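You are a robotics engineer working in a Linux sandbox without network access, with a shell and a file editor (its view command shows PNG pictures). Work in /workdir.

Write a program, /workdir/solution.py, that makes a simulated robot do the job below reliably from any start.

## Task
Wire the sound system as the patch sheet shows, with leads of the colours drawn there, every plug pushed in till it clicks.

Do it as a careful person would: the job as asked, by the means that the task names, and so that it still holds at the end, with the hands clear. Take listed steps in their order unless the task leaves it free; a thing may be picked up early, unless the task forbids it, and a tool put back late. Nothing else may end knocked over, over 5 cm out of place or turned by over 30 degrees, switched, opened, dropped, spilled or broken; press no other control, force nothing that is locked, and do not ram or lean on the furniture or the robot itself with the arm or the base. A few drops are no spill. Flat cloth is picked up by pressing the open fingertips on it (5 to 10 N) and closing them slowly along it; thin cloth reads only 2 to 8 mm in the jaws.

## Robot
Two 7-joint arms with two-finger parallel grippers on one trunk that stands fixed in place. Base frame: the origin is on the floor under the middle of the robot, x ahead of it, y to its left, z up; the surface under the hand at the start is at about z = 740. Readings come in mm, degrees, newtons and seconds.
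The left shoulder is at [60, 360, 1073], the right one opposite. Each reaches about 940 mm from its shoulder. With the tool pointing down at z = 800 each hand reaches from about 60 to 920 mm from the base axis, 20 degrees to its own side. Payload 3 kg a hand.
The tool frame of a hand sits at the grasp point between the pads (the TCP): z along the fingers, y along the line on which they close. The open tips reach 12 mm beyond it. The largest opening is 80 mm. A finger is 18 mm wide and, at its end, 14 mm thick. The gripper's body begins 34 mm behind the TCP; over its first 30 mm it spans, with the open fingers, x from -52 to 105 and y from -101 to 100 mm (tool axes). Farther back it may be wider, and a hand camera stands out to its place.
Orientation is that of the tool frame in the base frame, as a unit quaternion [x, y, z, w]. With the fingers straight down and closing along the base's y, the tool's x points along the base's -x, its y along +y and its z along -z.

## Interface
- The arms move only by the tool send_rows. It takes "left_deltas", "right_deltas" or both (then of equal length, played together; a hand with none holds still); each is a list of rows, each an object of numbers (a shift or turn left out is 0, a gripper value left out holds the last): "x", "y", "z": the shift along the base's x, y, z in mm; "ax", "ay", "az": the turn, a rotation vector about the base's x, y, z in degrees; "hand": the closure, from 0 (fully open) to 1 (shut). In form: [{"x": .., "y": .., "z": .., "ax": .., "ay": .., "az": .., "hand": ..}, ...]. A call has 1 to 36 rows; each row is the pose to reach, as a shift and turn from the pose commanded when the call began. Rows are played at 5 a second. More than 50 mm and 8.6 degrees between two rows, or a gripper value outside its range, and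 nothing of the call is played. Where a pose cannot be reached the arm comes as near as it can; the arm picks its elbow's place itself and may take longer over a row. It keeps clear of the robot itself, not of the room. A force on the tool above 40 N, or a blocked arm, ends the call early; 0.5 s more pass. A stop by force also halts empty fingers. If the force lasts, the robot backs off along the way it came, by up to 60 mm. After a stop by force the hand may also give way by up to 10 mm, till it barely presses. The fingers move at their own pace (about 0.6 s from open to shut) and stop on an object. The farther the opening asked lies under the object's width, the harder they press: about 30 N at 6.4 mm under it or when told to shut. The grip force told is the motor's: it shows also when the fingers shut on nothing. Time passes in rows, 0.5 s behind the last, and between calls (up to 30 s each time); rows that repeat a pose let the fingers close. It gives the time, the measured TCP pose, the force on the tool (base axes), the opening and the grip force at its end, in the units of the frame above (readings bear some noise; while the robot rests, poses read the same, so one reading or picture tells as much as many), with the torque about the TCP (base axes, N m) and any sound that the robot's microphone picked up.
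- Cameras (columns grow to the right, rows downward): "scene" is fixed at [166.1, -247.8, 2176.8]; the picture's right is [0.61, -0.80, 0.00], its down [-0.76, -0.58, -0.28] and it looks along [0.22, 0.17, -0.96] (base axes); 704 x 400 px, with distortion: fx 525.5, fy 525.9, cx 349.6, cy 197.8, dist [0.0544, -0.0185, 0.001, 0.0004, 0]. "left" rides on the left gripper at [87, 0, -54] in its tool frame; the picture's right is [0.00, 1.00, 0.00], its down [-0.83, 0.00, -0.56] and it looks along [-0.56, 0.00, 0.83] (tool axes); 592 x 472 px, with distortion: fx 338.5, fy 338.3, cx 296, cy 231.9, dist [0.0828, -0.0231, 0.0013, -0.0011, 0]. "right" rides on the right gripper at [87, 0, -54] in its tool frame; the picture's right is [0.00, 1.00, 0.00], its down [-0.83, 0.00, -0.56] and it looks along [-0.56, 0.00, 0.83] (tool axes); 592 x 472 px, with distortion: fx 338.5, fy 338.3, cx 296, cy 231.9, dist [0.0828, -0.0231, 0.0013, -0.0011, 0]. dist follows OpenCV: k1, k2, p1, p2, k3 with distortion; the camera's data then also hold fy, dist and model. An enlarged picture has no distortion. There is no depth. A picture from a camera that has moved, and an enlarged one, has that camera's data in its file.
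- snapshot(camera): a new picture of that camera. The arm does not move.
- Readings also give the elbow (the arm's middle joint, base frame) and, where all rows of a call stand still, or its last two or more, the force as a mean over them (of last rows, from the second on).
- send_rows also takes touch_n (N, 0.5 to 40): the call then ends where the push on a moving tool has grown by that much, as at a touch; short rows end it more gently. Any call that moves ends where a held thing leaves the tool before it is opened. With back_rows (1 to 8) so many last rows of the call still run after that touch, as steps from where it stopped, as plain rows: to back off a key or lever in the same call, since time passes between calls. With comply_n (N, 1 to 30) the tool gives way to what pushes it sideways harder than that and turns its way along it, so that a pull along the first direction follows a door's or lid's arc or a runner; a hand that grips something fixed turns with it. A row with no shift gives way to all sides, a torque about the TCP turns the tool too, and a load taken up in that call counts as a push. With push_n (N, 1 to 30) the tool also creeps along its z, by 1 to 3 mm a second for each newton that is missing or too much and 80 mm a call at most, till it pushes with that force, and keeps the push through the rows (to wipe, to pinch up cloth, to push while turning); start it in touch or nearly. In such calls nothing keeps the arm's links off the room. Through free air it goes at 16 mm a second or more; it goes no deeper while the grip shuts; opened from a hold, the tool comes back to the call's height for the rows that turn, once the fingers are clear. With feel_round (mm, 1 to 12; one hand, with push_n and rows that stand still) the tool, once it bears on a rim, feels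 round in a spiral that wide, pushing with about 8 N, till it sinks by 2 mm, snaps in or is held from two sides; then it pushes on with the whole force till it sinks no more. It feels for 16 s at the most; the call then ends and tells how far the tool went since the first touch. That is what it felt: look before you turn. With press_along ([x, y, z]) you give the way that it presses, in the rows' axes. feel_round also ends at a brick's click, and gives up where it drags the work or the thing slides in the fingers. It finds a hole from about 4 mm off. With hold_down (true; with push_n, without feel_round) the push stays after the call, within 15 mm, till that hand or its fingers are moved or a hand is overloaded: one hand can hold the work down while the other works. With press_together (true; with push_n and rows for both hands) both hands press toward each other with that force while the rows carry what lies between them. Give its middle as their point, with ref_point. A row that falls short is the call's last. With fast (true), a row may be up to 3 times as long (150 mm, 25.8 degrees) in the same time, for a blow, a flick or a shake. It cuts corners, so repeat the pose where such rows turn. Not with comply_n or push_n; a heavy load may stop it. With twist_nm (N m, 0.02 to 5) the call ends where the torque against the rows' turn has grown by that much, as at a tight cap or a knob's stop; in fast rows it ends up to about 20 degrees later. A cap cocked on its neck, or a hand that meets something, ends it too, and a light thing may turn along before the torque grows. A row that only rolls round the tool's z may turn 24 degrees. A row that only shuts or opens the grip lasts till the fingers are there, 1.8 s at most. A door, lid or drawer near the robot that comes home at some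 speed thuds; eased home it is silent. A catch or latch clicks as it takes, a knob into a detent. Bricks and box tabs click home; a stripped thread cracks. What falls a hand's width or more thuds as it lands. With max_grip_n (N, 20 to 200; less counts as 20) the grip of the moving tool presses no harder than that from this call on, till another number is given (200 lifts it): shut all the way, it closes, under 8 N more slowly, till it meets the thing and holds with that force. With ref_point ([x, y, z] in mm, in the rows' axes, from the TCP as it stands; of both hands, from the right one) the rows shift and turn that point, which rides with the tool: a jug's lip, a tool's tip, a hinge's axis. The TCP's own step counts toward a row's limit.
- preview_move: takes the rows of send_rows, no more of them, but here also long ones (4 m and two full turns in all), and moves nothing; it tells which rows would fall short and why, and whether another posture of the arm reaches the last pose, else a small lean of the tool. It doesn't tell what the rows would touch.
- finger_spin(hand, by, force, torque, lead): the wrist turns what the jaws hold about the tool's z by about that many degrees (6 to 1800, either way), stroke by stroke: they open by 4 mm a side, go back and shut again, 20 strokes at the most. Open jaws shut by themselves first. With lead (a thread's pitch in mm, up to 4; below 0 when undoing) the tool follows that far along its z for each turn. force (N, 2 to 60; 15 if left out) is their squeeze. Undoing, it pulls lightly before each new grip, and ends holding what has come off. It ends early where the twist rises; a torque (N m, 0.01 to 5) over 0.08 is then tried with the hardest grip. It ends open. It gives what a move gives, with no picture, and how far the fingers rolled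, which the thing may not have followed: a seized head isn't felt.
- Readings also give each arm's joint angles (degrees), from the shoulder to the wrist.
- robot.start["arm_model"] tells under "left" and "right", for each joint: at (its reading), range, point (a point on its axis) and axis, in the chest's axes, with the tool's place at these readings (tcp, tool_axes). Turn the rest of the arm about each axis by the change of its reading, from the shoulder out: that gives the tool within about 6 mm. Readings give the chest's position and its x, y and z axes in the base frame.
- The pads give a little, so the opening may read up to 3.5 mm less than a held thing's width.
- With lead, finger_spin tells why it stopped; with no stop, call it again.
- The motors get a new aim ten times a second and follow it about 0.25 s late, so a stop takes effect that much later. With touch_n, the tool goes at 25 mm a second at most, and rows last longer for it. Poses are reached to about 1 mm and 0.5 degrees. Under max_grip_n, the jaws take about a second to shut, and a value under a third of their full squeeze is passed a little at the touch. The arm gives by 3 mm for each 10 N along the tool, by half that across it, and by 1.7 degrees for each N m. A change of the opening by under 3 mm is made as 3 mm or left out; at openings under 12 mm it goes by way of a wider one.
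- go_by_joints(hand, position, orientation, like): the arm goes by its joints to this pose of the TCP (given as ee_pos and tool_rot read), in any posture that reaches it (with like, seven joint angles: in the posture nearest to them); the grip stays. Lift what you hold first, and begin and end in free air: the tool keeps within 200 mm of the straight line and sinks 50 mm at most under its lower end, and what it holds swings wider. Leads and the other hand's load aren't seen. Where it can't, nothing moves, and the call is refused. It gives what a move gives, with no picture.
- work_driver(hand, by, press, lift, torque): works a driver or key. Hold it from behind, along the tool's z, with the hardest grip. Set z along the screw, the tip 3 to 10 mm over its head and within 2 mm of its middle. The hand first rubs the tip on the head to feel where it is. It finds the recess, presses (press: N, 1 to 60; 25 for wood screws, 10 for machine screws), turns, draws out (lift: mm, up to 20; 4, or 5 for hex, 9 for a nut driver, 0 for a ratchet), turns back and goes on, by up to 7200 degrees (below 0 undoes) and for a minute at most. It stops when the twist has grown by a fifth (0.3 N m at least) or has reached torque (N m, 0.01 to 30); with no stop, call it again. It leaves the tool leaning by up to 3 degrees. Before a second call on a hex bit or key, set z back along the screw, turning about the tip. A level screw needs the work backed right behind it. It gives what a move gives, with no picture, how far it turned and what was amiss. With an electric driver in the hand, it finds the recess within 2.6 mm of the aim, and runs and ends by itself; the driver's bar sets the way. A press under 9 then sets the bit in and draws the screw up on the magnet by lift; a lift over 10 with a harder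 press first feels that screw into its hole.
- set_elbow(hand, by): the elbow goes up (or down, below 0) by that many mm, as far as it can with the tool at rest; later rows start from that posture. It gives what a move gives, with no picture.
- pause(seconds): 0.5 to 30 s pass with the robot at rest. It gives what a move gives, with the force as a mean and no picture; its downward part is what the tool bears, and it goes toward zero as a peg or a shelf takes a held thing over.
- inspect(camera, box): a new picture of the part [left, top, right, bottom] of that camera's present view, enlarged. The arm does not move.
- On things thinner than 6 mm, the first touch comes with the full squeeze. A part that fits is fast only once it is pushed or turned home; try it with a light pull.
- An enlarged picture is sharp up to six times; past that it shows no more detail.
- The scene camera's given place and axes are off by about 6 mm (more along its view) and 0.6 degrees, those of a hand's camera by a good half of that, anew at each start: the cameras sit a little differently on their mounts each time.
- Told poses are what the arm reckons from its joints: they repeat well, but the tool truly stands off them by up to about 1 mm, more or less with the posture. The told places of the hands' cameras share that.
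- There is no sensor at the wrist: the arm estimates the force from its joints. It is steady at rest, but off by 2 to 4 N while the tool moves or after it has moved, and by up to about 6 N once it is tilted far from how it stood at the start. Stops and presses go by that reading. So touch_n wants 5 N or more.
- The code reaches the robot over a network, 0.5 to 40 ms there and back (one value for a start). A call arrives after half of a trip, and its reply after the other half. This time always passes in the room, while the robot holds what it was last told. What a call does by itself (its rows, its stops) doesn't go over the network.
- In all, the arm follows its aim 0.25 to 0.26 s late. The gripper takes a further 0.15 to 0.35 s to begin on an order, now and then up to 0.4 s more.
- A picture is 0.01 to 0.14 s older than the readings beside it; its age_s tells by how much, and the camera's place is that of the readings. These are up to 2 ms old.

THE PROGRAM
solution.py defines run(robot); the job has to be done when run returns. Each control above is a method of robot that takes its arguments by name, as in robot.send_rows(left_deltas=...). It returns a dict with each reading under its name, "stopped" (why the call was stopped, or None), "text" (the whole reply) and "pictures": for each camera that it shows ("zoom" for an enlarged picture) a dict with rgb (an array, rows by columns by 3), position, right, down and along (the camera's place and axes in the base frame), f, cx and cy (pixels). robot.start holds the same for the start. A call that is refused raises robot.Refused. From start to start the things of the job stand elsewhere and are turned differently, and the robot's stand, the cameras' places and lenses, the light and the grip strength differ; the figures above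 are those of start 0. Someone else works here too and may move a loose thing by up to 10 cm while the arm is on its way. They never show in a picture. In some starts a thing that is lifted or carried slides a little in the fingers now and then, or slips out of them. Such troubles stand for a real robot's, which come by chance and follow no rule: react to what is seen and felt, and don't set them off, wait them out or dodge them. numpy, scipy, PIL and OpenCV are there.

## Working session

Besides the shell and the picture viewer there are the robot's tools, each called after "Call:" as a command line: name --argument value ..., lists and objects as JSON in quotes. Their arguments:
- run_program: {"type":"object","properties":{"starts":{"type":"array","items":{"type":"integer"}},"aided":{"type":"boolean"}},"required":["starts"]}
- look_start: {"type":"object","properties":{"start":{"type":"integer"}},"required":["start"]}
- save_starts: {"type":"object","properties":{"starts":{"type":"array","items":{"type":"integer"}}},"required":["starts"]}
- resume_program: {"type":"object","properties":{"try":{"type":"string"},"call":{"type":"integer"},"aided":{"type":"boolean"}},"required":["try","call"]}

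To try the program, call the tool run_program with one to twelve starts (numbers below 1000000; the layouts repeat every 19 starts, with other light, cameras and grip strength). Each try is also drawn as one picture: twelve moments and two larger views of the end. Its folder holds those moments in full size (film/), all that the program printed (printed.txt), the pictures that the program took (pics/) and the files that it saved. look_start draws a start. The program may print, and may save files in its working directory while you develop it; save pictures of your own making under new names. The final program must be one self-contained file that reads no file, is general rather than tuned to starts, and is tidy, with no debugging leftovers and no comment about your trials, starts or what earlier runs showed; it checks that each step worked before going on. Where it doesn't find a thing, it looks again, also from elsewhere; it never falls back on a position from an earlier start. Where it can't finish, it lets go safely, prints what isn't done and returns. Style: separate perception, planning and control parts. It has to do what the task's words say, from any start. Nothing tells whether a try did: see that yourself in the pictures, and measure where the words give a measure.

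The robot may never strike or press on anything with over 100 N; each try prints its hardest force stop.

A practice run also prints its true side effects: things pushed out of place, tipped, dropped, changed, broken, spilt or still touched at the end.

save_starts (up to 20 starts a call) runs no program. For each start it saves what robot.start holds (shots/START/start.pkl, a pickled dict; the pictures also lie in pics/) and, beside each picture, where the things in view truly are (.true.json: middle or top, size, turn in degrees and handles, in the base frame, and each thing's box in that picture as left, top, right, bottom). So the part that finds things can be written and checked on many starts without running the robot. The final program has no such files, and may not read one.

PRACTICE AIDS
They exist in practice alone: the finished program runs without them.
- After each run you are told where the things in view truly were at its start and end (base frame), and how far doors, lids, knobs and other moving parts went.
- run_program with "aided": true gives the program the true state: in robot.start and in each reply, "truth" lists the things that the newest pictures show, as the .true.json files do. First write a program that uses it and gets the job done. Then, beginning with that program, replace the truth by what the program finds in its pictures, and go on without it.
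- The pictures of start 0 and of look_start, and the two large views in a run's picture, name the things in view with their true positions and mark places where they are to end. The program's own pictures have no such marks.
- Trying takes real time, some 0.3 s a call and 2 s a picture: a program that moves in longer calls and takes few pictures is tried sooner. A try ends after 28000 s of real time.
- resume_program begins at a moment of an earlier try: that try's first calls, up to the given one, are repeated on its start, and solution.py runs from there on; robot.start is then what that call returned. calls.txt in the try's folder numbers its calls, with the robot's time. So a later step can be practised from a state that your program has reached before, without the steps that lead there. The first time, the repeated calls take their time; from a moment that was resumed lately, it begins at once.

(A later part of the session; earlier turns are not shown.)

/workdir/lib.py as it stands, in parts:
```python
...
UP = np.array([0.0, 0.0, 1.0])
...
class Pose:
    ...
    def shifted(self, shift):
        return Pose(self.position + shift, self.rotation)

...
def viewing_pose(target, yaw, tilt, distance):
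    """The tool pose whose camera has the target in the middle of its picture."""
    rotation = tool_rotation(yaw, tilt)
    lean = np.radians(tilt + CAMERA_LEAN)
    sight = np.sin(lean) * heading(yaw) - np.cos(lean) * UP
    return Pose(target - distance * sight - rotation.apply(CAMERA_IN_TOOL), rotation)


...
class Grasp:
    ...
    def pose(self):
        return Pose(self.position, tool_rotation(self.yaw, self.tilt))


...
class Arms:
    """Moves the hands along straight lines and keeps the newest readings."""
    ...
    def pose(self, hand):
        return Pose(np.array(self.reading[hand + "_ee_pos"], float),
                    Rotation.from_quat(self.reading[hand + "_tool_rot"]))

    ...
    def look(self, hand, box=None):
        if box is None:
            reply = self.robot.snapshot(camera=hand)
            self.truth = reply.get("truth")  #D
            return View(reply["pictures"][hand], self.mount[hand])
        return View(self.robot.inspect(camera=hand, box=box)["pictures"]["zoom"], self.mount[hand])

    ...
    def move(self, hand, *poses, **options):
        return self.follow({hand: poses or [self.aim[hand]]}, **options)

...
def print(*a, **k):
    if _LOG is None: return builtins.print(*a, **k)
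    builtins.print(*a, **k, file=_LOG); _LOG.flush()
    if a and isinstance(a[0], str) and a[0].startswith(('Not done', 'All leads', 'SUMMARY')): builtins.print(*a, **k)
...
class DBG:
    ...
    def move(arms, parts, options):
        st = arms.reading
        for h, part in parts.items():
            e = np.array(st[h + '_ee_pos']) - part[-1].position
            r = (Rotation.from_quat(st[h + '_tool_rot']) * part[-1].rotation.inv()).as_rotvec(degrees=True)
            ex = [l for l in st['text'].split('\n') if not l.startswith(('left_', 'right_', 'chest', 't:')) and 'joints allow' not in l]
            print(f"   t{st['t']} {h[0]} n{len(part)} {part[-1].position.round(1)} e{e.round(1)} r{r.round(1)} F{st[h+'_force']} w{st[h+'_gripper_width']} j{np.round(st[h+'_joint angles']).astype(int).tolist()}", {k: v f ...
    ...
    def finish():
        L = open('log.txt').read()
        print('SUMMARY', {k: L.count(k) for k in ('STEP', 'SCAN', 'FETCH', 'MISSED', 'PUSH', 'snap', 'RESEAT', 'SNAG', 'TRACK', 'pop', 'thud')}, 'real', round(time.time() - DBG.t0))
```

View /workdir/v/m.png

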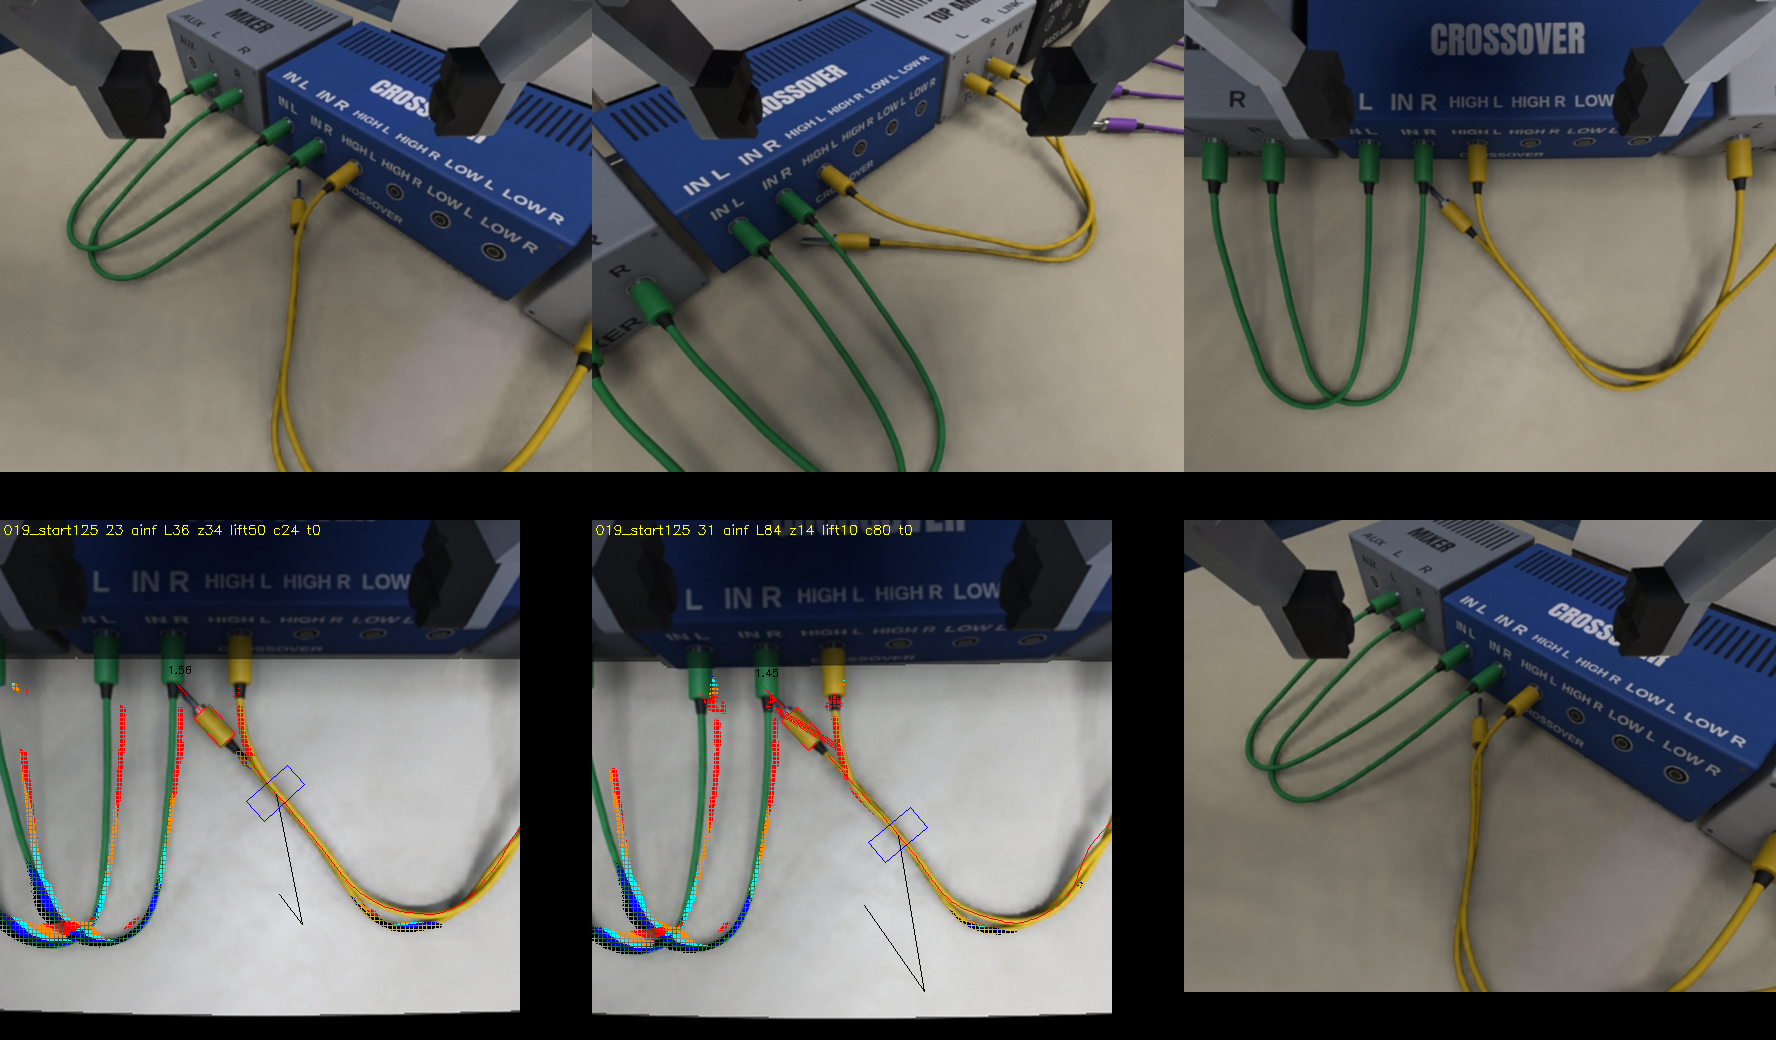

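```bash
cd /workdir && tail -14 runs/019_start125/calls.txt | cut -c1-140; grep -n -B8 -A4 "^SNAG" runs/019_start118/log.txt | cut -c1-210; cat mkexp.py; cat src/dbg.py; grep -l "^SNAG" runs/*/log.txt | xargs grep -c "^SNAG"
```

```text
270 562.9 s send_rows
271 568.1 s send_rows
272 569.4 s send_rows
273 572.3 s send_rows
274 574.5 s send_rows
275 576.7 s send_rows
276 578.2 s send_rows
277 582.0 s send_rows
278 583.6 s send_rows
279 585.6 s send_rows
280 587.1 s send_rows
281 588.5 s send_rows
282 589.6 s send_rows
283 592.2 s send_rows
515-   t1130.6 r n13 [ 357.4 -339.5  756. ] e[-0.   0.2  0.1] r[ 0.1 -0.   0.1] F[-1.3, -1.5, 1.2] w22.3 j[-7, 16, 16, 167, 30, -1, -146] {'touch_n': 9.0} 
516-   t1131.7 r n1 [ 357.4 -339.5  756. ] e[1.1 0.5 1. ] r[ 0.1 -0.2  0.2] F[1.0, -1.3, 1.3] w4.0 j[-7, 16, 16, 167, 30, -1, -146]  
517-   t1139.5 r n36 [ 459.1 -418.7  803. ] e[-0.4  0.4  0.1] r[ 0.1 -0.   0.1] F[-3.3, -0.2, 0.0] w4.0 j[-7, 12, 0, 153, 10, 18, -142] {'touch_n': 12.0} 
518-   t1144.0 r n20 [ 537.3 -479.7  803. ] e[0.3 0.8 0.3] r[ 0.1 -0.   0.1] F[-4.6, 0.7, 0.6] w4.0 j[-12, 21, -2, 136, 8, 26, -146] {'touch_n': 12.0} 
519-   t1146.9 r n12 [ 537.3 -479.7  756.6] e[-0.4  0.1  0.3] r[ 0.1 -0.   0.1] F[-2.3, -0.8, 0.9] w4.0 j[-13, 29, -1, 134, 9, 20, -147] {'touch_n': 9.0} 
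520-   t1148.1 r n1 [ 536.9 -479.6  756.9] e[-0.1  0.1 -0.1] r[ 0.  -0.   0.1] F[-2.0, -1.3, 0.7] w32.0 j[-13, 29, -1, 134, 9, 20, -147]  
521-   t1151.1 r n7 [ 524.9 -479.6  816.9] e[-0.2  0.2 -0.2] r[ 0.  -0.   0.1] F[-3.3, -1.1, -0.6] w32.0 j[-13, 18, -2, 139, 7, 26, -146] {'touch_n': 7.0} 
522-   t1155.2 r n19 [ 489.3 -479.6  995. ] e[  18.9    2.6 -101.3] r[0.1 0.3 0.3] F[-3.7, 2.8, -2.7] w50.0 j[-13, 5, -2, 142, 5, 37, -144] {'touch_n': 7.0} ["stopped in row 10 (right hand): the force on the to
523:SNAG [ 508.2 -477.   893.7] [-3.7, 2.8, -2.7]
524-   t1158.2 r n5 [ 508.2 -437.   883.7] e[ 1.  -3.2  0.8] r[-0.1 -0.3 -0.3] F[-2.8, -1.4, 0.5] w50.0 j[-10, 5, 0, 144, 5, 34, -140] {'touch_n': 7.0} 
525-   t1163.2 r n12 [ 487.1 -440.2  995. ] e[ 0.4 -0.2  0.5] r[0. 0. 0.] F[-1.6, -0.5, -0.1] w50.0 j[-11, -12, -1, 144, 3, 51, -139] {'touch_n': 7.0} 
526-   t1167.1 r n17 [ 429.4 -168.4 1069.1] e[-0.   0.3  0.4] r[0.1 0.1 0. ] F[-2.9, -1.2, 1.6] w79.9 j[-8, -10, 30, 126, 13, 86, 16]  
527-SCAN 89 2 [(3, 2)] [(592, -355, 0, 1.0), (418, 0, 79, 1.72), (529, -280, 58, 1.62), (548, -295, 24, 1.59)] -> [([0, 3], 7.3, 408), ([2, 1], 2.6, 420)] 3.0
import sys,pickle,glob,numpy as np,subprocess
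# mkexp.py RUN N [extra python for job] : resume with the state of dump N
run,n=sys.argv[1],int(sys.argv[2]); extra=sys.argv[3] if len(sys.argv)>3 else ''
d=pickle.load(open(glob.glob(f'/workdir/runs/{run}/d{n:03d}_*.pkl')[0],'rb'))
start=int(run.split('start')[1])%19
st=pickle.load(open(f'/workdir/shots/{start}/start.pkl','rb'))
L=lambda a:np.asarray(a).tolist()
open('/workdir/t_exp.py','w').write(f'''

def run(robot):
    robot.start.setdefault("arm_model", {st["arm_model"]!r})
    job = Job(robot)
    job.row = Row(np.array({L(d['row'][0])}), {float(d['row'][1])})
    job.units = [Unit(np.array(m), y, c, p) for m, y, c, p in {[(L(m),float(y),c,float(p)) for m,y,c,p in d['units']]}]
    job.arms.mount = {{h: np.array(m) for h, m in {({h:L(m) for h,m in d['mounts'].items()})}.items()}}
    job.sheet = Sheet([3, 6, 3, 3], {[float(h) for h in d['hues']]}, [Link(0, ((0, 1), (1, 0))), Link(0, ((0, 2), (1, 1))), Link(1, ((1, 2), (2, 0))), Link(1, ((1, 3), (2, 1))), Link(2, ((1, 4), (3, 1))), Link(2, ((1, 5), (3, 2)))])
    job.plugged = {d['plugged']!r}
    job.arms.rise({d['hand']!r}, CLEAR_Z + 100)
    job.learn_table()
    {extra}
    for _ in range(2):
        for colour in range(3):
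            job.wire(colour)
        unsure = job.check_seats(list(job.plugged))
        if not job.faults([]):
            break
    DBG.end(job)
    job.stand_clear()
    print("Not done", job.faults(unsure))
    DBG.finish()
''')
subprocess.run(['python3','build.py','t_exp.py'],cwd='/workdir')
import builtins, pickle, time
_LOG = open('log.txt', 'w') if __name__ != 'lib' else None
def print(*a, **k):
    if _LOG is None: return builtins.print(*a, **k)
    builtins.print(*a, **k, file=_LOG); _LOG.flush()
    if a and isinstance(a[0], str) and a[0].startswith(('Not done', 'All leads', 'SUMMARY')): builtins.print(*a, **k)
np.set_printoptions(precision=2, suppress=True, linewidth=200)


class DBG:
    n = 0
    t0 = time.time()
    @staticmethod
    def move(arms, parts, options):
        st = arms.reading
        for h, part in parts.items():
            e = np.array(st[h + '_ee_pos']) - part[-1].position
            r = (Rotation.from_quat(st[h + '_tool_rot']) * part[-1].rotation.inv()).as_rotvec(degrees=True)
            ex = [l for l in st['text'].split('\n') if not l.startswith(('left_', 'right_', 'chest', 't:')) and 'joints allow' not in l]
            print(f"   t{st['t']} {h[0]} n{len(part)} {part[-1].position.round(1)} e{e.round(1)} r{r.round(1)} F{st[h+'_force']} w{st[h+'_gripper_width']} j{np.round(st[h+'_joint angles']).astype(int).tolist()}", {k: v for k, v in options.items() if k != 'press_along'} or '', [x[:130] for x in ex] or '')
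    @staticmethod
    def save(name, obj):
        DBG.n += 1
        pickle.dump(obj, open(f'd{DBG.n:03d}_{name}.pkl', 'wb'))
        return DBG.n
    @staticmethod
    def state(job, view):
        return dict(picture=view.picture, mount=job.arms.mount[job.working], mounts=job.arms.mount, hand=job.working, plugged=dict(job.plugged), hues=job.sheet.hues,
                    units=[(u.middle, u.yaw, u.count, u.pitch) for u in job.units], row=(job.row.origin, job.row.yaw, job.row.depth), tops=job.tops, t=job.arms.reading['t'],
                    truth=getattr(job.arms, 'truth', None), last_seen={c: [(p.position, p.yaw) for p in l] for c, l in job.last_seen.items()})
    @staticmethod
    def scan(job, view, colour, begun, ends, leads, certainty):
        ix = lambda p: ends.index(p) if p in ends else -1
        n = DBG.save('scan', dict(DBG.state(job, view), colour=colour, begun=begun, ends=[(p.position, p.yaw, p.score) for p in ends],
                              leads=[([ix(p) for p in l.plugs], l.path, l.cost) for l in leads]))
        print('SCAN', n, colour, begun, [(*p.position[:2].round().astype(int).tolist(), round(p.yaw), round(p.score, 2)) for p in ends],
              '->', [([ix(p) for p in l.plugs], round(float(l.cost), 1), round(path_length(l.path))) for l in leads], round(certainty, 1))
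    @staticmethod
    def close(job, views, lead):
        p = lead.plugs[0]
        n = DBG.save('close', dict(DBG.state(job, views[-1]), pictures=[v.picture for v in views], colour=p.colour, plug=(p.position, p.yaw, p.score), path=lead.path, eye=(lead.view.picture, lead.view.position)))
        T = [t for t in (job.arms.truth or []) if t['name'] == 'jack plug']
        print('CLOSE', n, [(t['centre'], t.get('yaw'), t.get('tilt')) for t in T if np.linalg.norm(t['centre'] - p.point(12)) < 25])
    @staticmethod
    def held(job, hand, grasp, label):
        view = job.arms.look(hand)
        pose = job.arms.pose(hand)
        n = DBG.save('held', dict(DBG.state(job, view), label=label, grasp=(grasp.position, grasp.yaw, grasp.tilt, grasp.opening, grasp.along), pose=(pose.position, pose.rotation.as_quat())))
        T = [t for t in (job.arms.truth or []) if t['name'] == 'jack plug']
        if T:
            u = job.units[label[0]]
            want = pose.position + (12 - grasp.along) * heading(u.yaw) - (grasp.position[2] - TABLE_Z - 8) * UP
            t = min(T, key=lambda t: np.linalg.norm(t['centre'] - want))
            print('HELD', n, (t['centre'] - want).round(1), {k: v for k, v in t.items() if k not in ('centre', 'name', 'box')})
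    @staticmethod
    def end(job):
        for left in (120, -200):
            view = job.look_from(viewing_pose(job.row.point(left, 100), job.row.yaw, -20, 380))
            DBG.save('end', DBG.state(job, view))
    @staticmethod
    def finish():
        L = open('log.txt').read()
        print('SUMMARY', {k: L.count(k) for k in ('STEP', 'SCAN', 'FETCH', 'MISSED', 'PUSH', 'snap', 'RESEAT', 'SNAG', 'TRACK', 'pop', 'thud')}, 'real', round(time.time() - DBG.t0))
runs/016_start110/log.txt:3
runs/019_start118/log.txt:1
runs/019_start125/log.txt:5
```

View /workdir/runs/019_start125/film/11_592s.png

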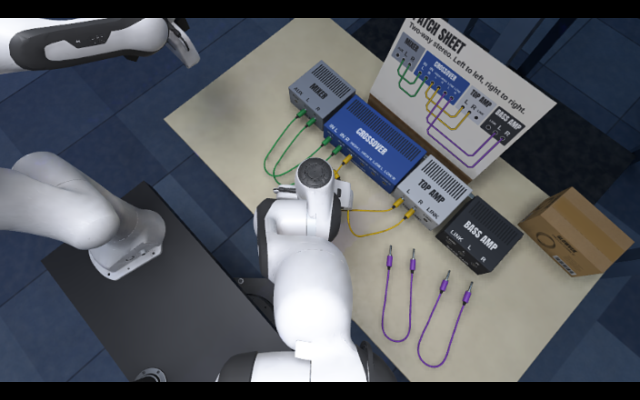

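```bash
cd /workdir && cat src/a_base.py | sed -n 1,140p; cat build.py
```

```text
"""Wires the sound system as its patch sheet shows.

Perception reads the sheet and finds the sockets, the plugs and the cords with the hand cameras.
Planning picks the next plug and a grasp that meets nothing else. Control picks the plug up, pushes
it in till it clicks and checks each step. Lengths are in mm and angles in degrees, in the base
frame unless said otherwise.
"""
import contextlib
import itertools
from dataclasses import dataclass, field, replace

import cv2
import numpy as np
from scipy import ndimage, optimize
from scipy.spatial import cKDTree
from scipy.spatial.transform import Rotation

HANDS = ("left", "right")
UP = np.array([0.0, 0.0, 1.0])
TABLE_Z = 740.0
CAMERA_IN_TOOL = np.array([87.0, 0.0, -54.0])
CAMERA_LEAN = 34.0            # between the hand camera's line of sight and the fingers
FINGER_DEPTH = 100.0          # how far the fingertips are before that camera
FULL_OPENING = 80.0

UNIT_HEIGHT = 87.0
SOCKET_HEIGHT = 46.0
SOCKET_PITCH = 45.0
UNIT_MARGIN = 34.0            # from a unit's outer socket to its side

BARREL_RADIUS = 8.0
BARREL_HALF = 15.0            # places on a plug are counted from the barrel's middle, toward the tip
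SHOULDER_AT = 19.0
TIP_AT = 49.0
BOOT_END_AT = -25.0
PIN_RADIUS = 3.2
CORD_RADIUS = 2.5
CORD_LENGTH = 418.0
LYING_HEIGHT = 6.5            # at which plugs and cords on the table are mapped


# ----------------------------------------------------------------------------------------------
# Geometry
# ----------------------------------------------------------------------------------------------

def unit(vector):
    vector = np.asarray(vector, float)
    return vector / max(np.linalg.norm(vector), 1e-9)


def heading(yaw):
    """The level direction at this angle from the base's x."""
    return np.array([np.cos(np.radians(yaw)), np.sin(np.radians(yaw)), 0.0])


def yaw_of(vector):
    return float(np.degrees(np.arctan2(vector[1], vector[0])))


def wrap(angle):
    return (angle + 180.0) % 360.0 - 180.0


def grid(along, across):
    return np.stack(np.meshgrid(along, across), -1).reshape(-1, 2)


def local(points, origin, yaw):
    """Level points as (along, across) from a place and heading."""
    offsets = np.asarray(points)[..., :2] - origin[:2]
    return offsets @ heading(yaw)[:2], offsets @ heading(yaw + 90)[:2]


def path_length(path):
    return float(np.linalg.norm(np.diff(path, axis=0), axis=1).sum())


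def resampled(path, spacing):
    lengths = np.r_[0, np.cumsum(np.linalg.norm(np.diff(path, axis=0), axis=1))]
    return np.stack([np.interp(np.arange(0, lengths[-1] + 1e-6, spacing), lengths, column) for column in path.T], -1)


def beside(path, offsets):
    """For each point of a path, the points that lie so far to its left."""
    normals = np.gradient(path, axis=0)
    normals[:, :2], normals[:, 2:] = normals[:, 1::-1] * [-1, 1], 0
    return path[:, None] + offsets[:, None] * (normals / np.linalg.norm(normals + 1e-9, axis=1, keepdims=True))[:, None]


def turning(path):
    """By how much a path turns to the left in all."""
    steps = np.diff(path, axis=0)
    angles = np.unwrap(np.arctan2(steps[:, 1], steps[:, 0]))
    return float(np.degrees(angles[-1] - angles[0]))


def tool_rotation(yaw, tilt):
    """Fingers down and leaning by tilt toward the heading yaw, with the camera behind them."""
    return Rotation.from_euler("ZY", [yaw, 180.0 - tilt], degrees=True)


@dataclass
class Pose:
    position: np.ndarray
    rotation: Rotation

    def shifted(self, shift):
        return Pose(self.position + shift, self.rotation)

    def to_base(self, points):
        return self.position + self.rotation.apply(np.array(points, float))

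    def to_tool(self, points):
        return self.rotation.inv().apply(np.asarray(points, float) - self.position)


def viewing_pose(target, yaw, tilt, distance):
    """The tool pose whose camera has the target in the middle of its picture."""
    rotation = tool_rotation(yaw, tilt)
    lean = np.radians(tilt + CAMERA_LEAN)
    sight = np.sin(lean) * heading(yaw) - np.cos(lean) * UP
    return Pose(target - distance * sight - rotation.apply(CAMERA_IN_TOOL), rotation)


@dataclass
class Row:
    """The line on the table along which the units' fronts stand."""
    origin: np.ndarray
    yaw: float
    depth: float = np.inf     # of the table before it

    def point(self, left, before=0.0, up=0.0):
        return self.origin + left * heading(self.yaw + 90) - before * heading(self.yaw) + up * UP

    def left(self, points):
        return (np.asarray(points)[..., :2] - self.origin[:2]) @ heading(self.yaw + 90)[:2]

    def before(self, points):
        return (self.origin[:2] - np.asarray(points)[..., :2]) @ heading(self.yaw)[:2]

import sys,glob,re
final='final' in sys.argv
extra=[a for a in sys.argv[1:] if a.endswith('.py')]
files=sorted(glob.glob('/workdir/src/[a-z]_*.py'))
txt=''.join(open(f).read() for f in files)
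if final:
    txt=''.join(l for l in txt.splitlines(True) if not l.rstrip().endswith('#D'))
else:
    txt+='\n\n'+open('/workdir/src/dbg.py').read()+''.join(open(f).read() for f in extra)
out='/workdir/lib.py' if 'lib' in sys.argv else '/workdir/solution.py'
open(out,'w').write(txt.rstrip()+'\n')
```

```bash
cd /workdir && cat > t_exp.py <<'E'


def run(robot):
    arms = Arms(robot)
    def shot(n):
        cv2.imwrite(f'x{n}_l.png', arms.look('left').rgb[::-1, ::-1, ::-1])
        cv2.imwrite(f'x{n}_r.png', arms.look('right').rgb[::-1, ::-1, ::-1])
    p = arms.pose('right').position
    arms.move('left', viewing_pose(p + [20, 0, -30], -85, 38, 290), rest=1)
    shot(0)
    slow = dict(stride=10.0, touch_n=7.0)
    f = np.array(arms.reading['right_force']); f[2] = 0
    arms.move('right', arms.aim['right'].shifted(np.array([60, 20, -25.0])), **slow)
    shot(1)
    arms.move('right', arms.aim['right'].shifted(40 * UP), **slow)
    shot(2)
    arms.move('right', arms.aim['right'].shifted(60 * UP), **slow)
    shot(3)
    DBG.finish()
E
python3 build.py t_exp.py
```

```text
(no output)
```

Call:
resume_program --try "019_start125" --call 274

```text
start 125: the program ran to its end; ended at 588 s after 12 calls; force stops 0; side effects: pa yellow lead is still touched; picture: runs/020_start125/film.png
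truly, at the start (base frame, mm): jack lead middle [495.0, 441.0, 743.0]; jack plug middle [627.0, 387.0, 748.0], turned -126.0 degrees; jack plug middle [588.0, 332.0, 748.0], turned -126.0 degrees; jack lead middle [442.0, 204.0, 743.0]; jack plug middle [578.0, 247.0, 748.0], turned -86.0 degrees; jack plug middle [582.0, 179.0, 748.0], turned -86.0 degrees; jack lead middle [489.0, 108.0, 743.0]; jack plug middle [632.0, 108.0, 748.0], turned -104.0 degrees; jack plug middle [615.0, 42.0, 748.0], turned -104.0 degrees; jack lead middle [489.0, -88.0, 743.0]; jack plug middle [614.0, -19.0, 748.0], turned -75.0 degrees; jack plug middle [632.0, -85.0, 748.0], turned -75.0 degrees; jack lead middle [454.0, -328.0, 743.0]; jack plug middle [544.0, -217.0, 748.0], turned -53.0 degrees; jack plug middle [585.0, -271.0, 748.0], turned -53.0 degrees; jack lead middle [486.0, -451.0, 743.0]
truly, at the end (base frame, mm): jack lead middle [545.0, 238.0, 765.0]; jack plug middle [684.0, 300.0, 786.0], turned -90.0 degrees; jack plug middle [675.0, 174.0, 786.0], turned -88.0 degrees; jack lead middle [546.0, 193.0, 764.0]; jack plug middle [684.0, 255.0, 786.0], turned -90.0 degrees; jack plug middle [677.0, 129.0, 786.0], turned -88.0 degrees; jack lead middle [588.0, -55.0, 817.0]; jack plug middle [619.0, 127.0, 748.0], turned -169.0 degrees; jack plug middle [684.0, -169.0, 786.0], turned -91.0 degrees; jack lead middle [587.0, -9.0, 856.0]; jack plug middle [677.0, 84.0, 787.0], turned -88.0 degrees; jack plug middle [684.0, -124.0, 787.0], turned -91.0 degrees; jack lead middle [454.0, -328.0, 743.0]; jack plug middle [544.0, -217.0, 748.0], turned -53.0 degrees; jack plug middle [585.0, -271.0, 748.0], turned -53.0 degrees; jack lead middle [486.0, -451.0, 743.0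]
SUMMARY {'STEP': 0, 'SCAN': 0, 'FETCH': 0, 'MISSED': 0, 'PUSH': 0, 'snap': 0, 'RESEAT': 0, 'SNAG': 0, 'TRACK': 0, 'pop': 0, 'thud': 0} real 767
```

```bash
cd /workdir && cat runs/020_start125/log.txt | cut -c1-200; python3 - <<'E'
import cv2,numpy as np
d='/workdir/runs/020_start125/'
L=[cv2.resize(cv2.imread(d+f'x{n}_l.png')[110:400,120:480],None,fx=1.25,fy=1.25,interpolation=cv2.INTER_CUBIC) for n in range(4)]
R=[cv2.resize(cv2.imread(d+f'x{n}_r.png')[:290,60:540],(450,272)) for n in range(4)]
cv2.imwrite('/workdir/v/m.png',np.vstack([np.hstack(L),np.hstack(R)]))
E
```

```text
   t578.4 l n13 [475.5 196.2 924.7] e[-1.   1.4 -0.1] r[-0.2  0.2  0.2] F[-0.1, 0.2, -1.9] w80.0 j[52, -4, -38, 150, 63, 38, -124]  
   t582.6 r n7 [530.7  42.9 829.1] e[-1.8  0.   1. ] r[-0.1 -0.3 -0.4] F[0.0, 1.4, 0.9] w50.2 j[35, 31, 6, 115, -5, 30, 4] {'touch_n': 7.0} 
   t584.9 r n4 [530.7  42.9 869.1] e[-1.9  0.4  0.9] r[-0.1 -0.3 -0.4] F[0.8, 0.0, 0.3] w50.2 j[34, 26, 7, 116, -4, 34, 3] {'touch_n': 7.0} 
   t587.9 r n6 [528.8  43.3 930. ] e[  1.1   0.  -14.7] r[0.1 0.3 0.1] F[3.7, 1.0, -3.9] w50.8 j[33, 22, 7, 115, -3, 40, 2] {'touch_n': 7.0} ["stopped in row 6 (right hand): the force on the tool chan
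SUMMARY {'STEP': 0, 'SCAN': 0, 'FETCH': 0, 'MISSED': 0, 'PUSH': 0, 'snap': 0, 'RESEAT': 0, 'SNAG': 0, 'TRACK': 0, 'pop': 0, 'thud': 0} real 767
```

View /workdir/v/m.png

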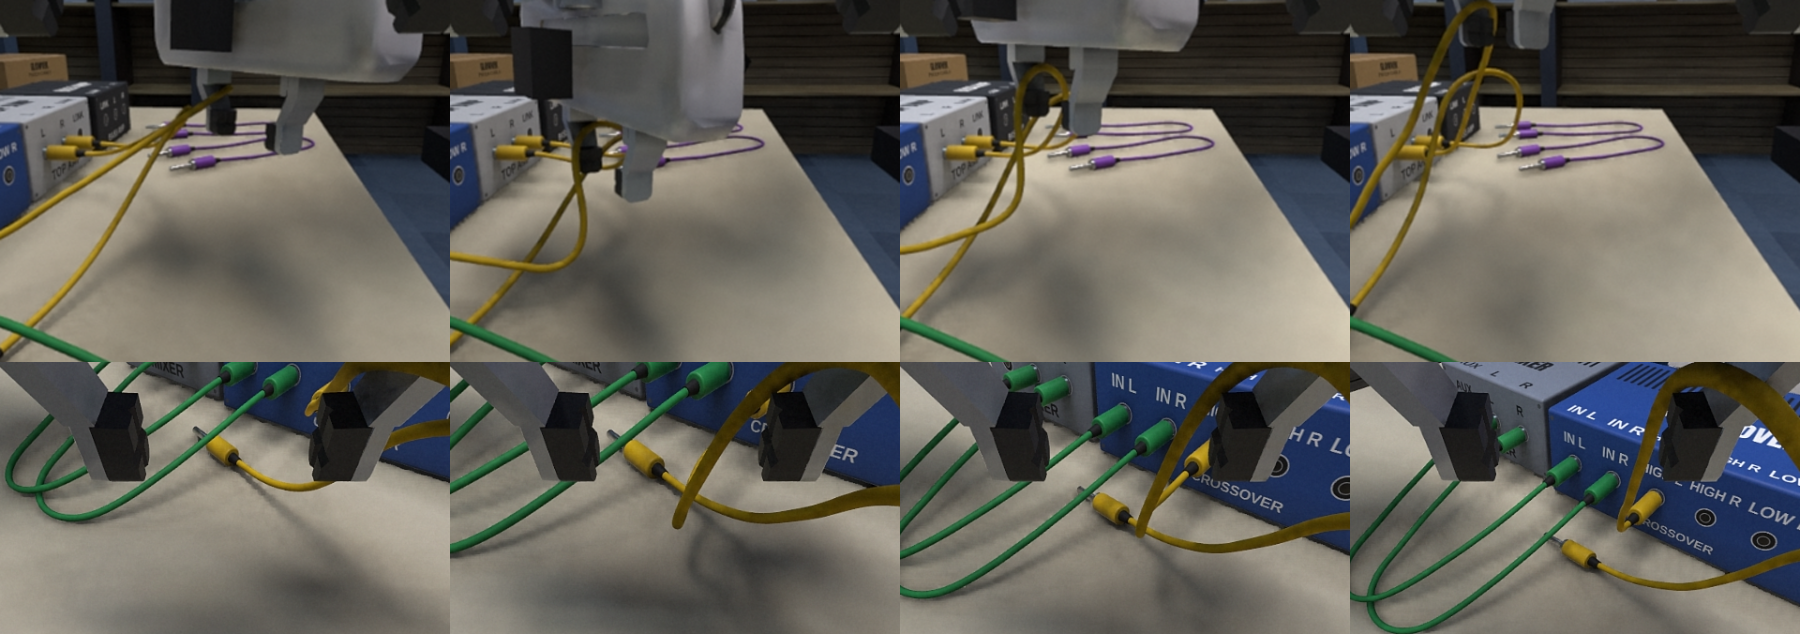

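```bash
cd /workdir && cat > t_exp.py <<'E'


def run(robot):
    arms = Arms(robot)
    def shot(n):
        cv2.imwrite(f'x{n}_l.png', arms.look('left').rgb[::-1, ::-1, ::-1])
        cv2.imwrite(f'x{n}_r.png', arms.look('right').rgb[::-1, ::-1, ::-1])
    p = arms.pose('right').position
    arms.move('left', viewing_pose(p + [50, 0, -60], -75, 30, 330), rest=1)
    slow = dict(stride=10.0, touch_n=7.0)
    R = arms.aim['right'].rotation
    arms.move('right', Pose(np.array([520, 30, 790.0]), R), Pose(np.array([545, 34, 755.0]), R), opening=32.0, **slow)
    shot(0)
    arms.move('right', opening=80.0)
    shot(1)
    arms.move('right', arms.aim['right'].shifted(40 * UP), **slow)
    shot(2)
    arms.move('right', arms.aim['right'].shifted(90 * UP), **slow)
    shot(3)
    DBG.finish()
E
python3 build.py t_exp.py; cat > /tmp/m.py <<'E'
import cv2,numpy as np,sys,glob
d=sorted(glob.glob('/workdir/runs/0*_start125/'))[-1]
print(d); print(''.join(l[:190].rstrip()+'\n' for l in open(d+'log.txt')))
N=len(glob.glob(d+'x*_l.png'))
L=[cv2.imread(d+f'x{n}_l.png')[90:380,120:480] for n in range(N)]
R=[cv2.resize(cv2.imread(d+f'x{n}_r.png')[:290,60:540],(360,218)) for n in range(N)]
cv2.imwrite('/workdir/v/m.png',np.vstack([np.hstack(L),np.hstack(R)]))
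E
```

```text
(no output)
```

Call:
resume_program --try "019_start125" --call 274

```text
start 125: the program ran to its end; ended at 593 s after 13 calls; force stops 0; side effects: none; picture: runs/021_start125/film.png
truly, at the start (base frame, mm): jack lead middle [495.0, 441.0, 743.0]; jack plug middle [627.0, 387.0, 748.0], turned -126.0 degrees; jack plug middle [588.0, 332.0, 748.0], turned -126.0 degrees; jack lead middle [442.0, 204.0, 743.0]; jack plug middle [578.0, 247.0, 748.0], turned -86.0 degrees; jack plug middle [582.0, 179.0, 748.0], turned -86.0 degrees; jack lead middle [489.0, 108.0, 743.0]; jack plug middle [632.0, 108.0, 748.0], turned -104.0 degrees; jack plug middle [615.0, 42.0, 748.0], turned -104.0 degrees; jack lead middle [489.0, -88.0, 743.0]; jack plug middle [614.0, -19.0, 748.0], turned -75.0 degrees; jack plug middle [632.0, -85.0, 748.0], turned -75.0 degrees; jack lead middle [454.0, -328.0, 743.0]; jack plug middle [544.0, -217.0, 748.0], turned -53.0 degrees; jack plug middle [585.0, -271.0, 748.0], turned -53.0 degrees; jack lead middle [486.0, -451.0, 743.0]
truly, at the end (base frame, mm): jack lead middle [545.0, 238.0, 765.0]; jack plug middle [684.0, 300.0, 786.0], turned -90.0 degrees; jack plug middle [675.0, 174.0, 786.0], turned -88.0 degrees; jack lead middle [546.0, 193.0, 764.0]; jack plug middle [684.0, 255.0, 786.0], turned -90.0 degrees; jack plug middle [677.0, 129.0, 786.0], turned -88.0 degrees; jack lead middle [550.0, -74.0, 756.0]; jack plug middle [656.0, 77.0, 748.0], turned -45.0 degrees; jack plug middle [684.0, -169.0, 786.0], turned -91.0 degrees; jack lead middle [561.0, -22.0, 761.0]; jack plug middle [677.0, 84.0, 787.0], turned -89.0 degrees; jack plug middle [684.0, -124.0,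 786.0], turned -91.0 degrees; jack lead middle [454.0, -328.0, 743.0]; jack plug middle [544.0, -217.0, 748.0], turned -53.0 degrees; jack plug middle [585.0, -271.0, 748.0], turned -53.0 degrees; jack lead middle [486.0, -451.0, 743.0]
SUMMARY {'STEP': 0, 'SCAN': 0, 'FETCH': 0, 'MISSED': 0, 'PUSH': 0, 'snap': 0, 'RESEAT': 0, 'SNAG': 0, 'TRACK': 0, 'pop': 0, 'thud': 0} real 101
```

```bash
cd /workdir && python3 /tmp/m.py
```

```text
/workdir/runs/021_start125/
   t578.0 l n11 [470.4 210.5 935.5] e[-1.   1.3 -0.6] r[0.1 0.  0.1] F[-0.9, 0.1, -1.1] w80.0 j[50, -10, -34, 155, 50, 26, -103]
   t584.3 r n14 [545.  34. 755.] e[-1.7  0.2  0.2] r[-0.3 -0.4 -0.5] F[-0.9, 0.8, 0.7] w31.8 j[34, 41, 4, 111, -6, 24, 3] {'touch_n': 7.0}
   t586.0 r n1 [545.  34. 755.] e[-1.9  0.   0.4] r[-0.4 -0.2 -0.6] F[-0.6, 0.7, 0.6] w80.0 j[34, 41, 5, 111, -6, 24, 3]
   t588.2 r n4 [545.  34. 795.] e[-1.9  0.6  0.3] r[-0.4 -0.2 -0.6] F[1.2, 1.4, -2.2] w80.0 j[34, 36, 5, 113, -6, 28, 3] {'touch_n': 7.0}
   t592.5 r n9 [545.  34. 885.] e[-2.   0.6  0.8] r[-0.3 -0.4 -0.5] F[0.9, 0.6, 0.4] w80.0 j[32, 25, 7, 114, -4, 37, 2] {'touch_n': 7.0}
SUMMARY {'STEP': 0, 'SCAN': 0, 'FETCH': 0, 'MISSED': 0, 'PUSH': 0, 'snap': 0, 'RESEAT': 0, 'SNAG': 0, 'TRACK': 0, 'pop': 0, 'thud': 0} real 101
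```

View /workdir/v/m.png

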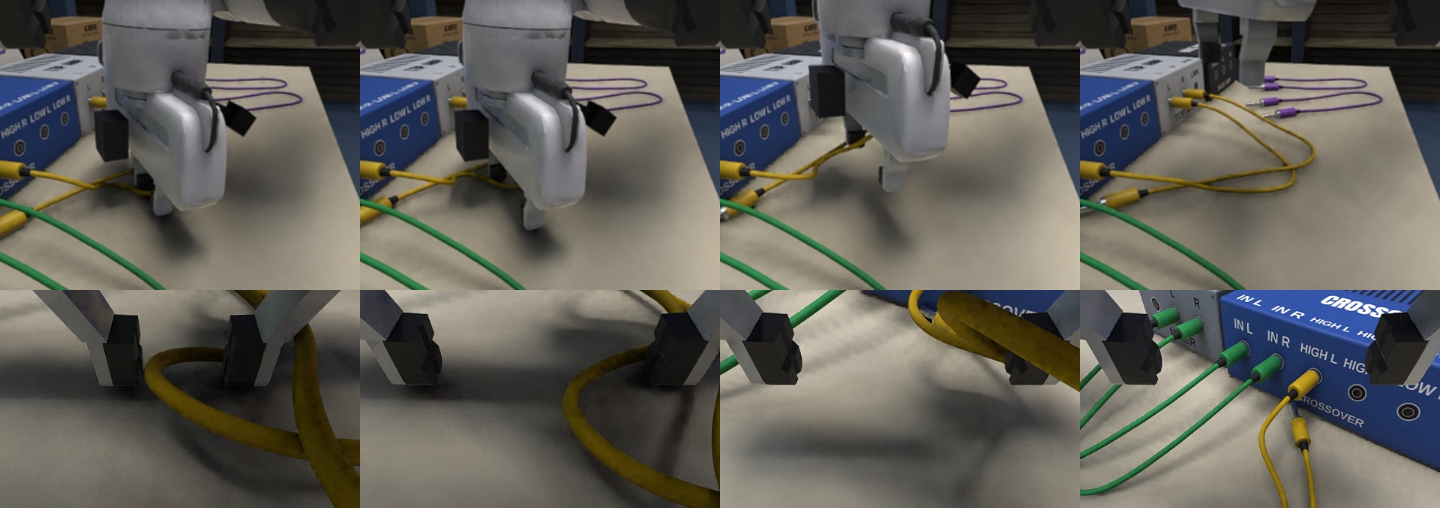

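```bash
cd /workdir && cat > t_exp.py <<'E'


def run(robot):
    arms = Arms(robot)
    def shot(n):
        cv2.imwrite(f'x{n}_l.png', arms.look('left').rgb[::-1, ::-1, ::-1])
        cv2.imwrite(f'x{n}_r.png', arms.look('right').rgb[::-1, ::-1, ::-1])
    p = arms.pose('right').position
    arms.move('left', viewing_pose(p + [50, 0, -30], -100, 30, 400), rest=1)
    slow = dict(stride=10.0, touch_n=7.0)
    R = arms.aim['right'].rotation
    here = Pose(np.array([520, 20, 850.0]), R)
    arms.move('right', here, opening=80.0, **slow)
    shot(0)
    for n, roll in enumerate((25, 50)):
        arms.move('right', Pose(here.position, R * Rotation.from_euler('x', roll, degrees=True)), **slow)
        shot(1 + n)
    arms.move('right', arms.aim['right'].shifted(40 * UP), **slow)
    shot(3)
    arms.move('right', arms.aim['right'].shifted(90 * UP), **slow)
    shot(4)
    DBG.finish()
E
python3 build.py t_exp.py
```

```text
(no output)
```

Call:
resume_program --try "019_start125" --call 274

```text
start 125: the program ran to its end; ended at 591 s after 16 calls; force stops 0; side effects: none; picture: runs/022_start125/film.png
truly, at the start (base frame, mm): jack lead middle [495.0, 441.0, 743.0]; jack plug middle [627.0, 387.0, 748.0], turned -126.0 degrees; jack plug middle [588.0, 332.0, 748.0], turned -126.0 degrees; jack lead middle [442.0, 204.0, 743.0]; jack plug middle [578.0, 247.0, 748.0], turned -86.0 degrees; jack plug middle [582.0, 179.0, 748.0], turned -86.0 degrees; jack lead middle [489.0, 108.0, 743.0]; jack plug middle [632.0, 108.0, 748.0], turned -104.0 degrees; jack plug middle [615.0, 42.0, 748.0], turned -104.0 degrees; jack lead middle [489.0, -88.0, 743.0]; jack plug middle [614.0, -19.0, 748.0], turned -75.0 degrees; jack plug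 middle [632.0, -85.0, 748.0], turned -75.0 degrees; jack lead middle [454.0, -328.0, 743.0]; jack plug middle [544.0, -217.0, 748.0], turned -53.0 degrees; jack plug middle [585.0, -271.0, 748.0], turned -53.0 degrees; jack lead middle [486.0, -451.0, 743.0]
truly, at the end (base frame, mm): jack lead middle [545.0, 238.0, 765.0]; jack plug middle [684.0, 300.0, 786.0], turned -90.0 degrees; jack plug middle [675.0, 174.0, 786.0], turned -88.0 degrees; jack lead middle [546.0, 193.0, 764.0]; jack plug middle [684.0, 255.0, 786.0], turned -90.0 degrees; jack plug middle [677.0, 129.0, 786.0], turned -88.0 degrees; jack lead middle [545.0, -53.0, 757.0]; jack plug middle [606.0, 142.0, 748.0], turned -24.0 degrees; jack plug middle [684.0, -169.0, 786.0], turned -91.0 degrees; jack lead middle [553.0, -22.0, 765.0]; jack plug middle [677.0, 84.0, 787.0], turned -88.0 degrees; jack plug middle [684.0, -124.0, 786.0], turned -91.0 degrees; jack lead middle [454.0, -328.0, 743.0]; jack plug middle [544.0, -217.0, 748.0], turned -53.0 degrees; jack plug middle [585.0, -271.0, 748.0], turned -53.0 degrees; jack lead middle [486.0, -451.0, 743.0]
SUMMARY {'STEP': 0, 'SCAN': 0, 'FETCH': 0, 'MISSED': 0, 'PUSH': 0, 'snap': 0, 'RESEAT': 0, 'SNAG': 0, 'TRACK': 0, 'pop': 0, 'thud': 0} real 62
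```

```bash
cd /workdir && python3 /tmp/m.py
```

```text
/workdir/runs/022_start125/
   t578.6 l n14 [565.4 276.2 996.2] e[-1.1  1.4 -0.1] r[ 0.1 -0.1  0.3] F[-1.8, -0.1, -1.3] w80.0 j[24, 2, -24, 128, 36, 60, -121]
   t581.3 r n5 [520.  20. 850.] e[-1.8 -0.1  0.9] r[-0.3 -0.4 -0.5] F[0.9, 0.1, 0.3] w79.8 j[34, 26, 6, 121, -4, 30, 2] {'touch_n': 7.0}
   t583.0 r n4 [520.  20. 850.] e[-1.4  0.   0.5] r[-0.1 -0.3 -0.1] F[1.7, -0.2, 0.5] w79.8 j[54, 28, -11, 118, -33, 38, 32] {'touch_n': 7.0}
   t584.6 r n4 [520.  20. 850.] e[-1.5 -0.3  1. ] r[-0.  -0.8  0.1] F[0.1, 0.9, 0.8] w79.8 j[68, 34, -19, 111, -49, 56, 49] {'touch_n': 7.0}
   t586.9 r n4 [520.  20. 890.] e[-1.5 -0.1  0.8] r[ 0.1 -0.8  0.2] F[0.4, 0.6, 1.3] w79.8 j[69, 30, -19, 112, -49, 59, 47] {'touch_n': 7.0}
   t591.2 r n9 [520.  20. 980.] e[-1.9 -0.6  1.1] r[ 0.1 -0.8  0.2] F[-0.2, 1.0, 0.3] w79.8 j[69, 20, -18, 112, -48, 66, 40] {'touch_n': 7.0}
SUMMARY {'STEP': 0, 'SCAN': 0, 'FETCH': 0, 'MISSED': 0, 'PUSH': 0, 'snap': 0, 'RESEAT': 0, 'SNAG': 0, 'TRACK': 0, 'pop': 0, 'thud': 0} real 62
```

View /workdir/v/m.png

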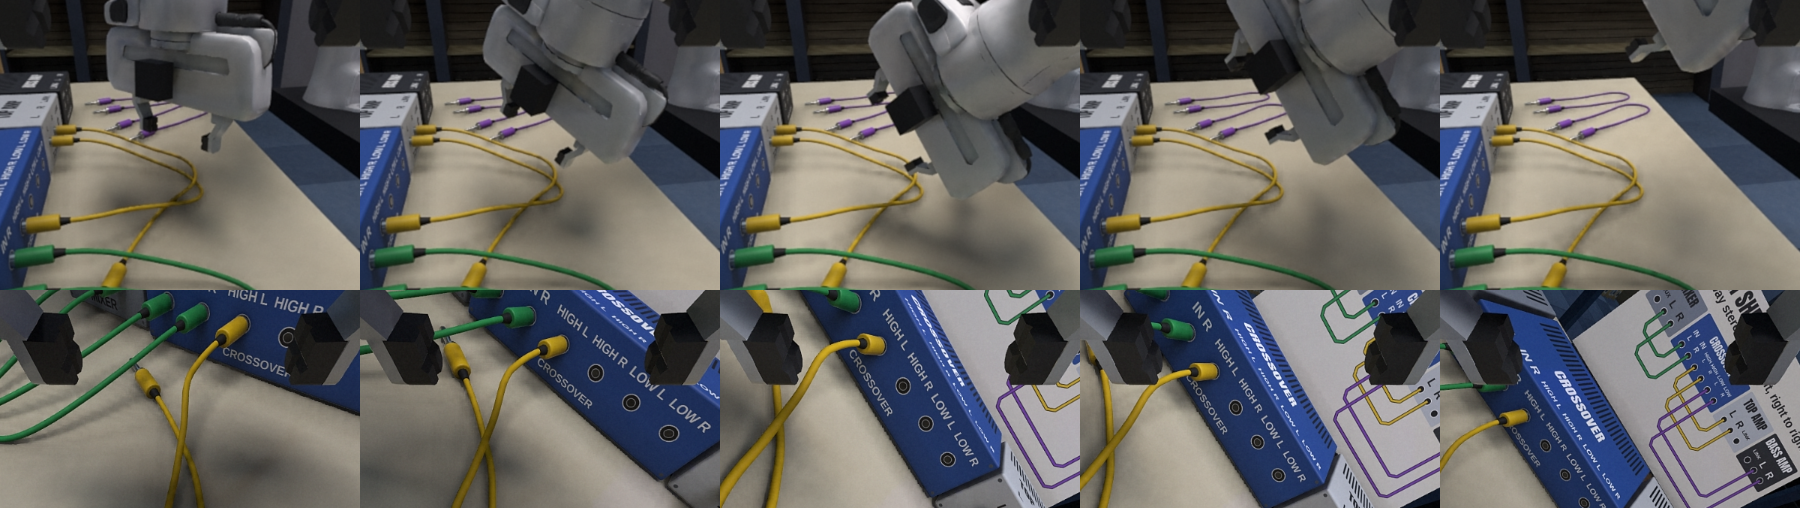

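```bash
cd /workdir && cat > t_exp.py <<'E'


def run(robot):
    arms = Arms(robot)
    def shot(n):
        cv2.imwrite(f'x{n}_l.png', arms.look('left').rgb[::-1, ::-1, ::-1])
        cv2.imwrite(f'x{n}_r.png', arms.look('right').rgb[::-1, ::-1, ::-1])
    p = arms.pose('right').position
    arms.move('left', viewing_pose(p + [50, 0, -30], -100, 30, 400), rest=1)
    slow = dict(stride=10.0, touch_n=7.0)
    arms.move('right', arms.aim['right'].shifted(np.array([60, 20, -25.0])), **slow)
    arms.move('right', arms.aim['right'].shifted(30 * UP), **slow)
    shot(0)
    arms.move('right', opening=80.0)
    shot(1)
    here = arms.aim['right']
    for n, roll in enumerate((-45, 25, 45)):
        arms.move('right', Pose(here.position, here.rotation * Rotation.from_euler('x', roll, degrees=True)), **slow)
        shot(2 + n)
    arms.move('right', arms.aim['right'].shifted(120 * UP), **slow)
    DBG.finish()
E
python3 build.py t_exp.py
```

```text
(no output)
```

Call:
resume_program --try "019_start125" --call 274

```text
start 125: the program ran to its end; ended at 597 s after 18 calls; force stops 0; side effects: none; picture: runs/023_start125/film.png
truly, at the start (base frame, mm): jack lead middle [495.0, 441.0, 743.0]; jack plug middle [627.0, 387.0, 748.0], turned -126.0 degrees; jack plug middle [588.0, 332.0, 748.0], turned -126.0 degrees; jack lead middle [442.0, 204.0, 743.0]; jack plug middle [578.0, 247.0, 748.0], turned -86.0 degrees; jack plug middle [582.0, 179.0, 748.0], turned -86.0 degrees; jack lead middle [489.0, 108.0, 743.0]; jack plug middle [632.0, 108.0, 748.0], turned -104.0 degrees; jack plug middle [615.0, 42.0, 748.0], turned -104.0 degrees; jack lead middle [489.0, -88.0, 743.0]; jack plug middle [614.0, -19.0, 748.0], turned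 -75.0 degrees; jack plug middle [632.0, -85.0, 748.0], turned -75.0 degrees; jack lead middle [454.0, -328.0, 743.0]; jack plug middle [544.0, -217.0, 748.0], turned -53.0 degrees; jack plug middle [585.0, -271.0, 748.0], turned -53.0 degrees; jack lead middle [486.0, -451.0, 743.0]
truly, at the end (base frame, mm): jack lead middle [545.0, 238.0, 765.0]; jack plug middle [684.0, 300.0, 786.0], turned -90.0 degrees; jack plug middle [675.0, 174.0, 786.0], turned -88.0 degrees; jack lead middle [546.0, 193.0, 764.0]; jack plug middle [684.0, 255.0, 786.0], turned -90.0 degrees; jack plug middle [677.0, 129.0, 786.0], turned -88.0 degrees; jack lead middle [542.0, -63.0, 756.0]; jack plug middle [612.0, 121.0, 748.0], turned -29.0 degrees; jack plug middle [684.0, -169.0, 786.0], turned -91.0 degrees; jack lead middle [555.0, -21.0, 761.0]; jack plug middle [677.0, 84.0, 786.0], turned -88.0 degrees; jack plug middle [684.0, -124.0, 786.0], turned -91.0 degrees; jack lead middle [454.0, -328.0, 743.0]; jack plug middle [544.0, -217.0, 748.0], turned -53.0 degrees; jack plug middle [585.0, -271.0, 748.0], turned -53.0 degrees; jack lead middle [486.0, -451.0, 743.0]
SUMMARY {'STEP': 0, 'SCAN': 0, 'FETCH': 0, 'MISSED': 0, 'PUSH': 0, 'snap': 0, 'RESEAT': 0, 'SNAG': 0, 'TRACK': 0, 'pop': 0, 'thud': 0} real 100
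```

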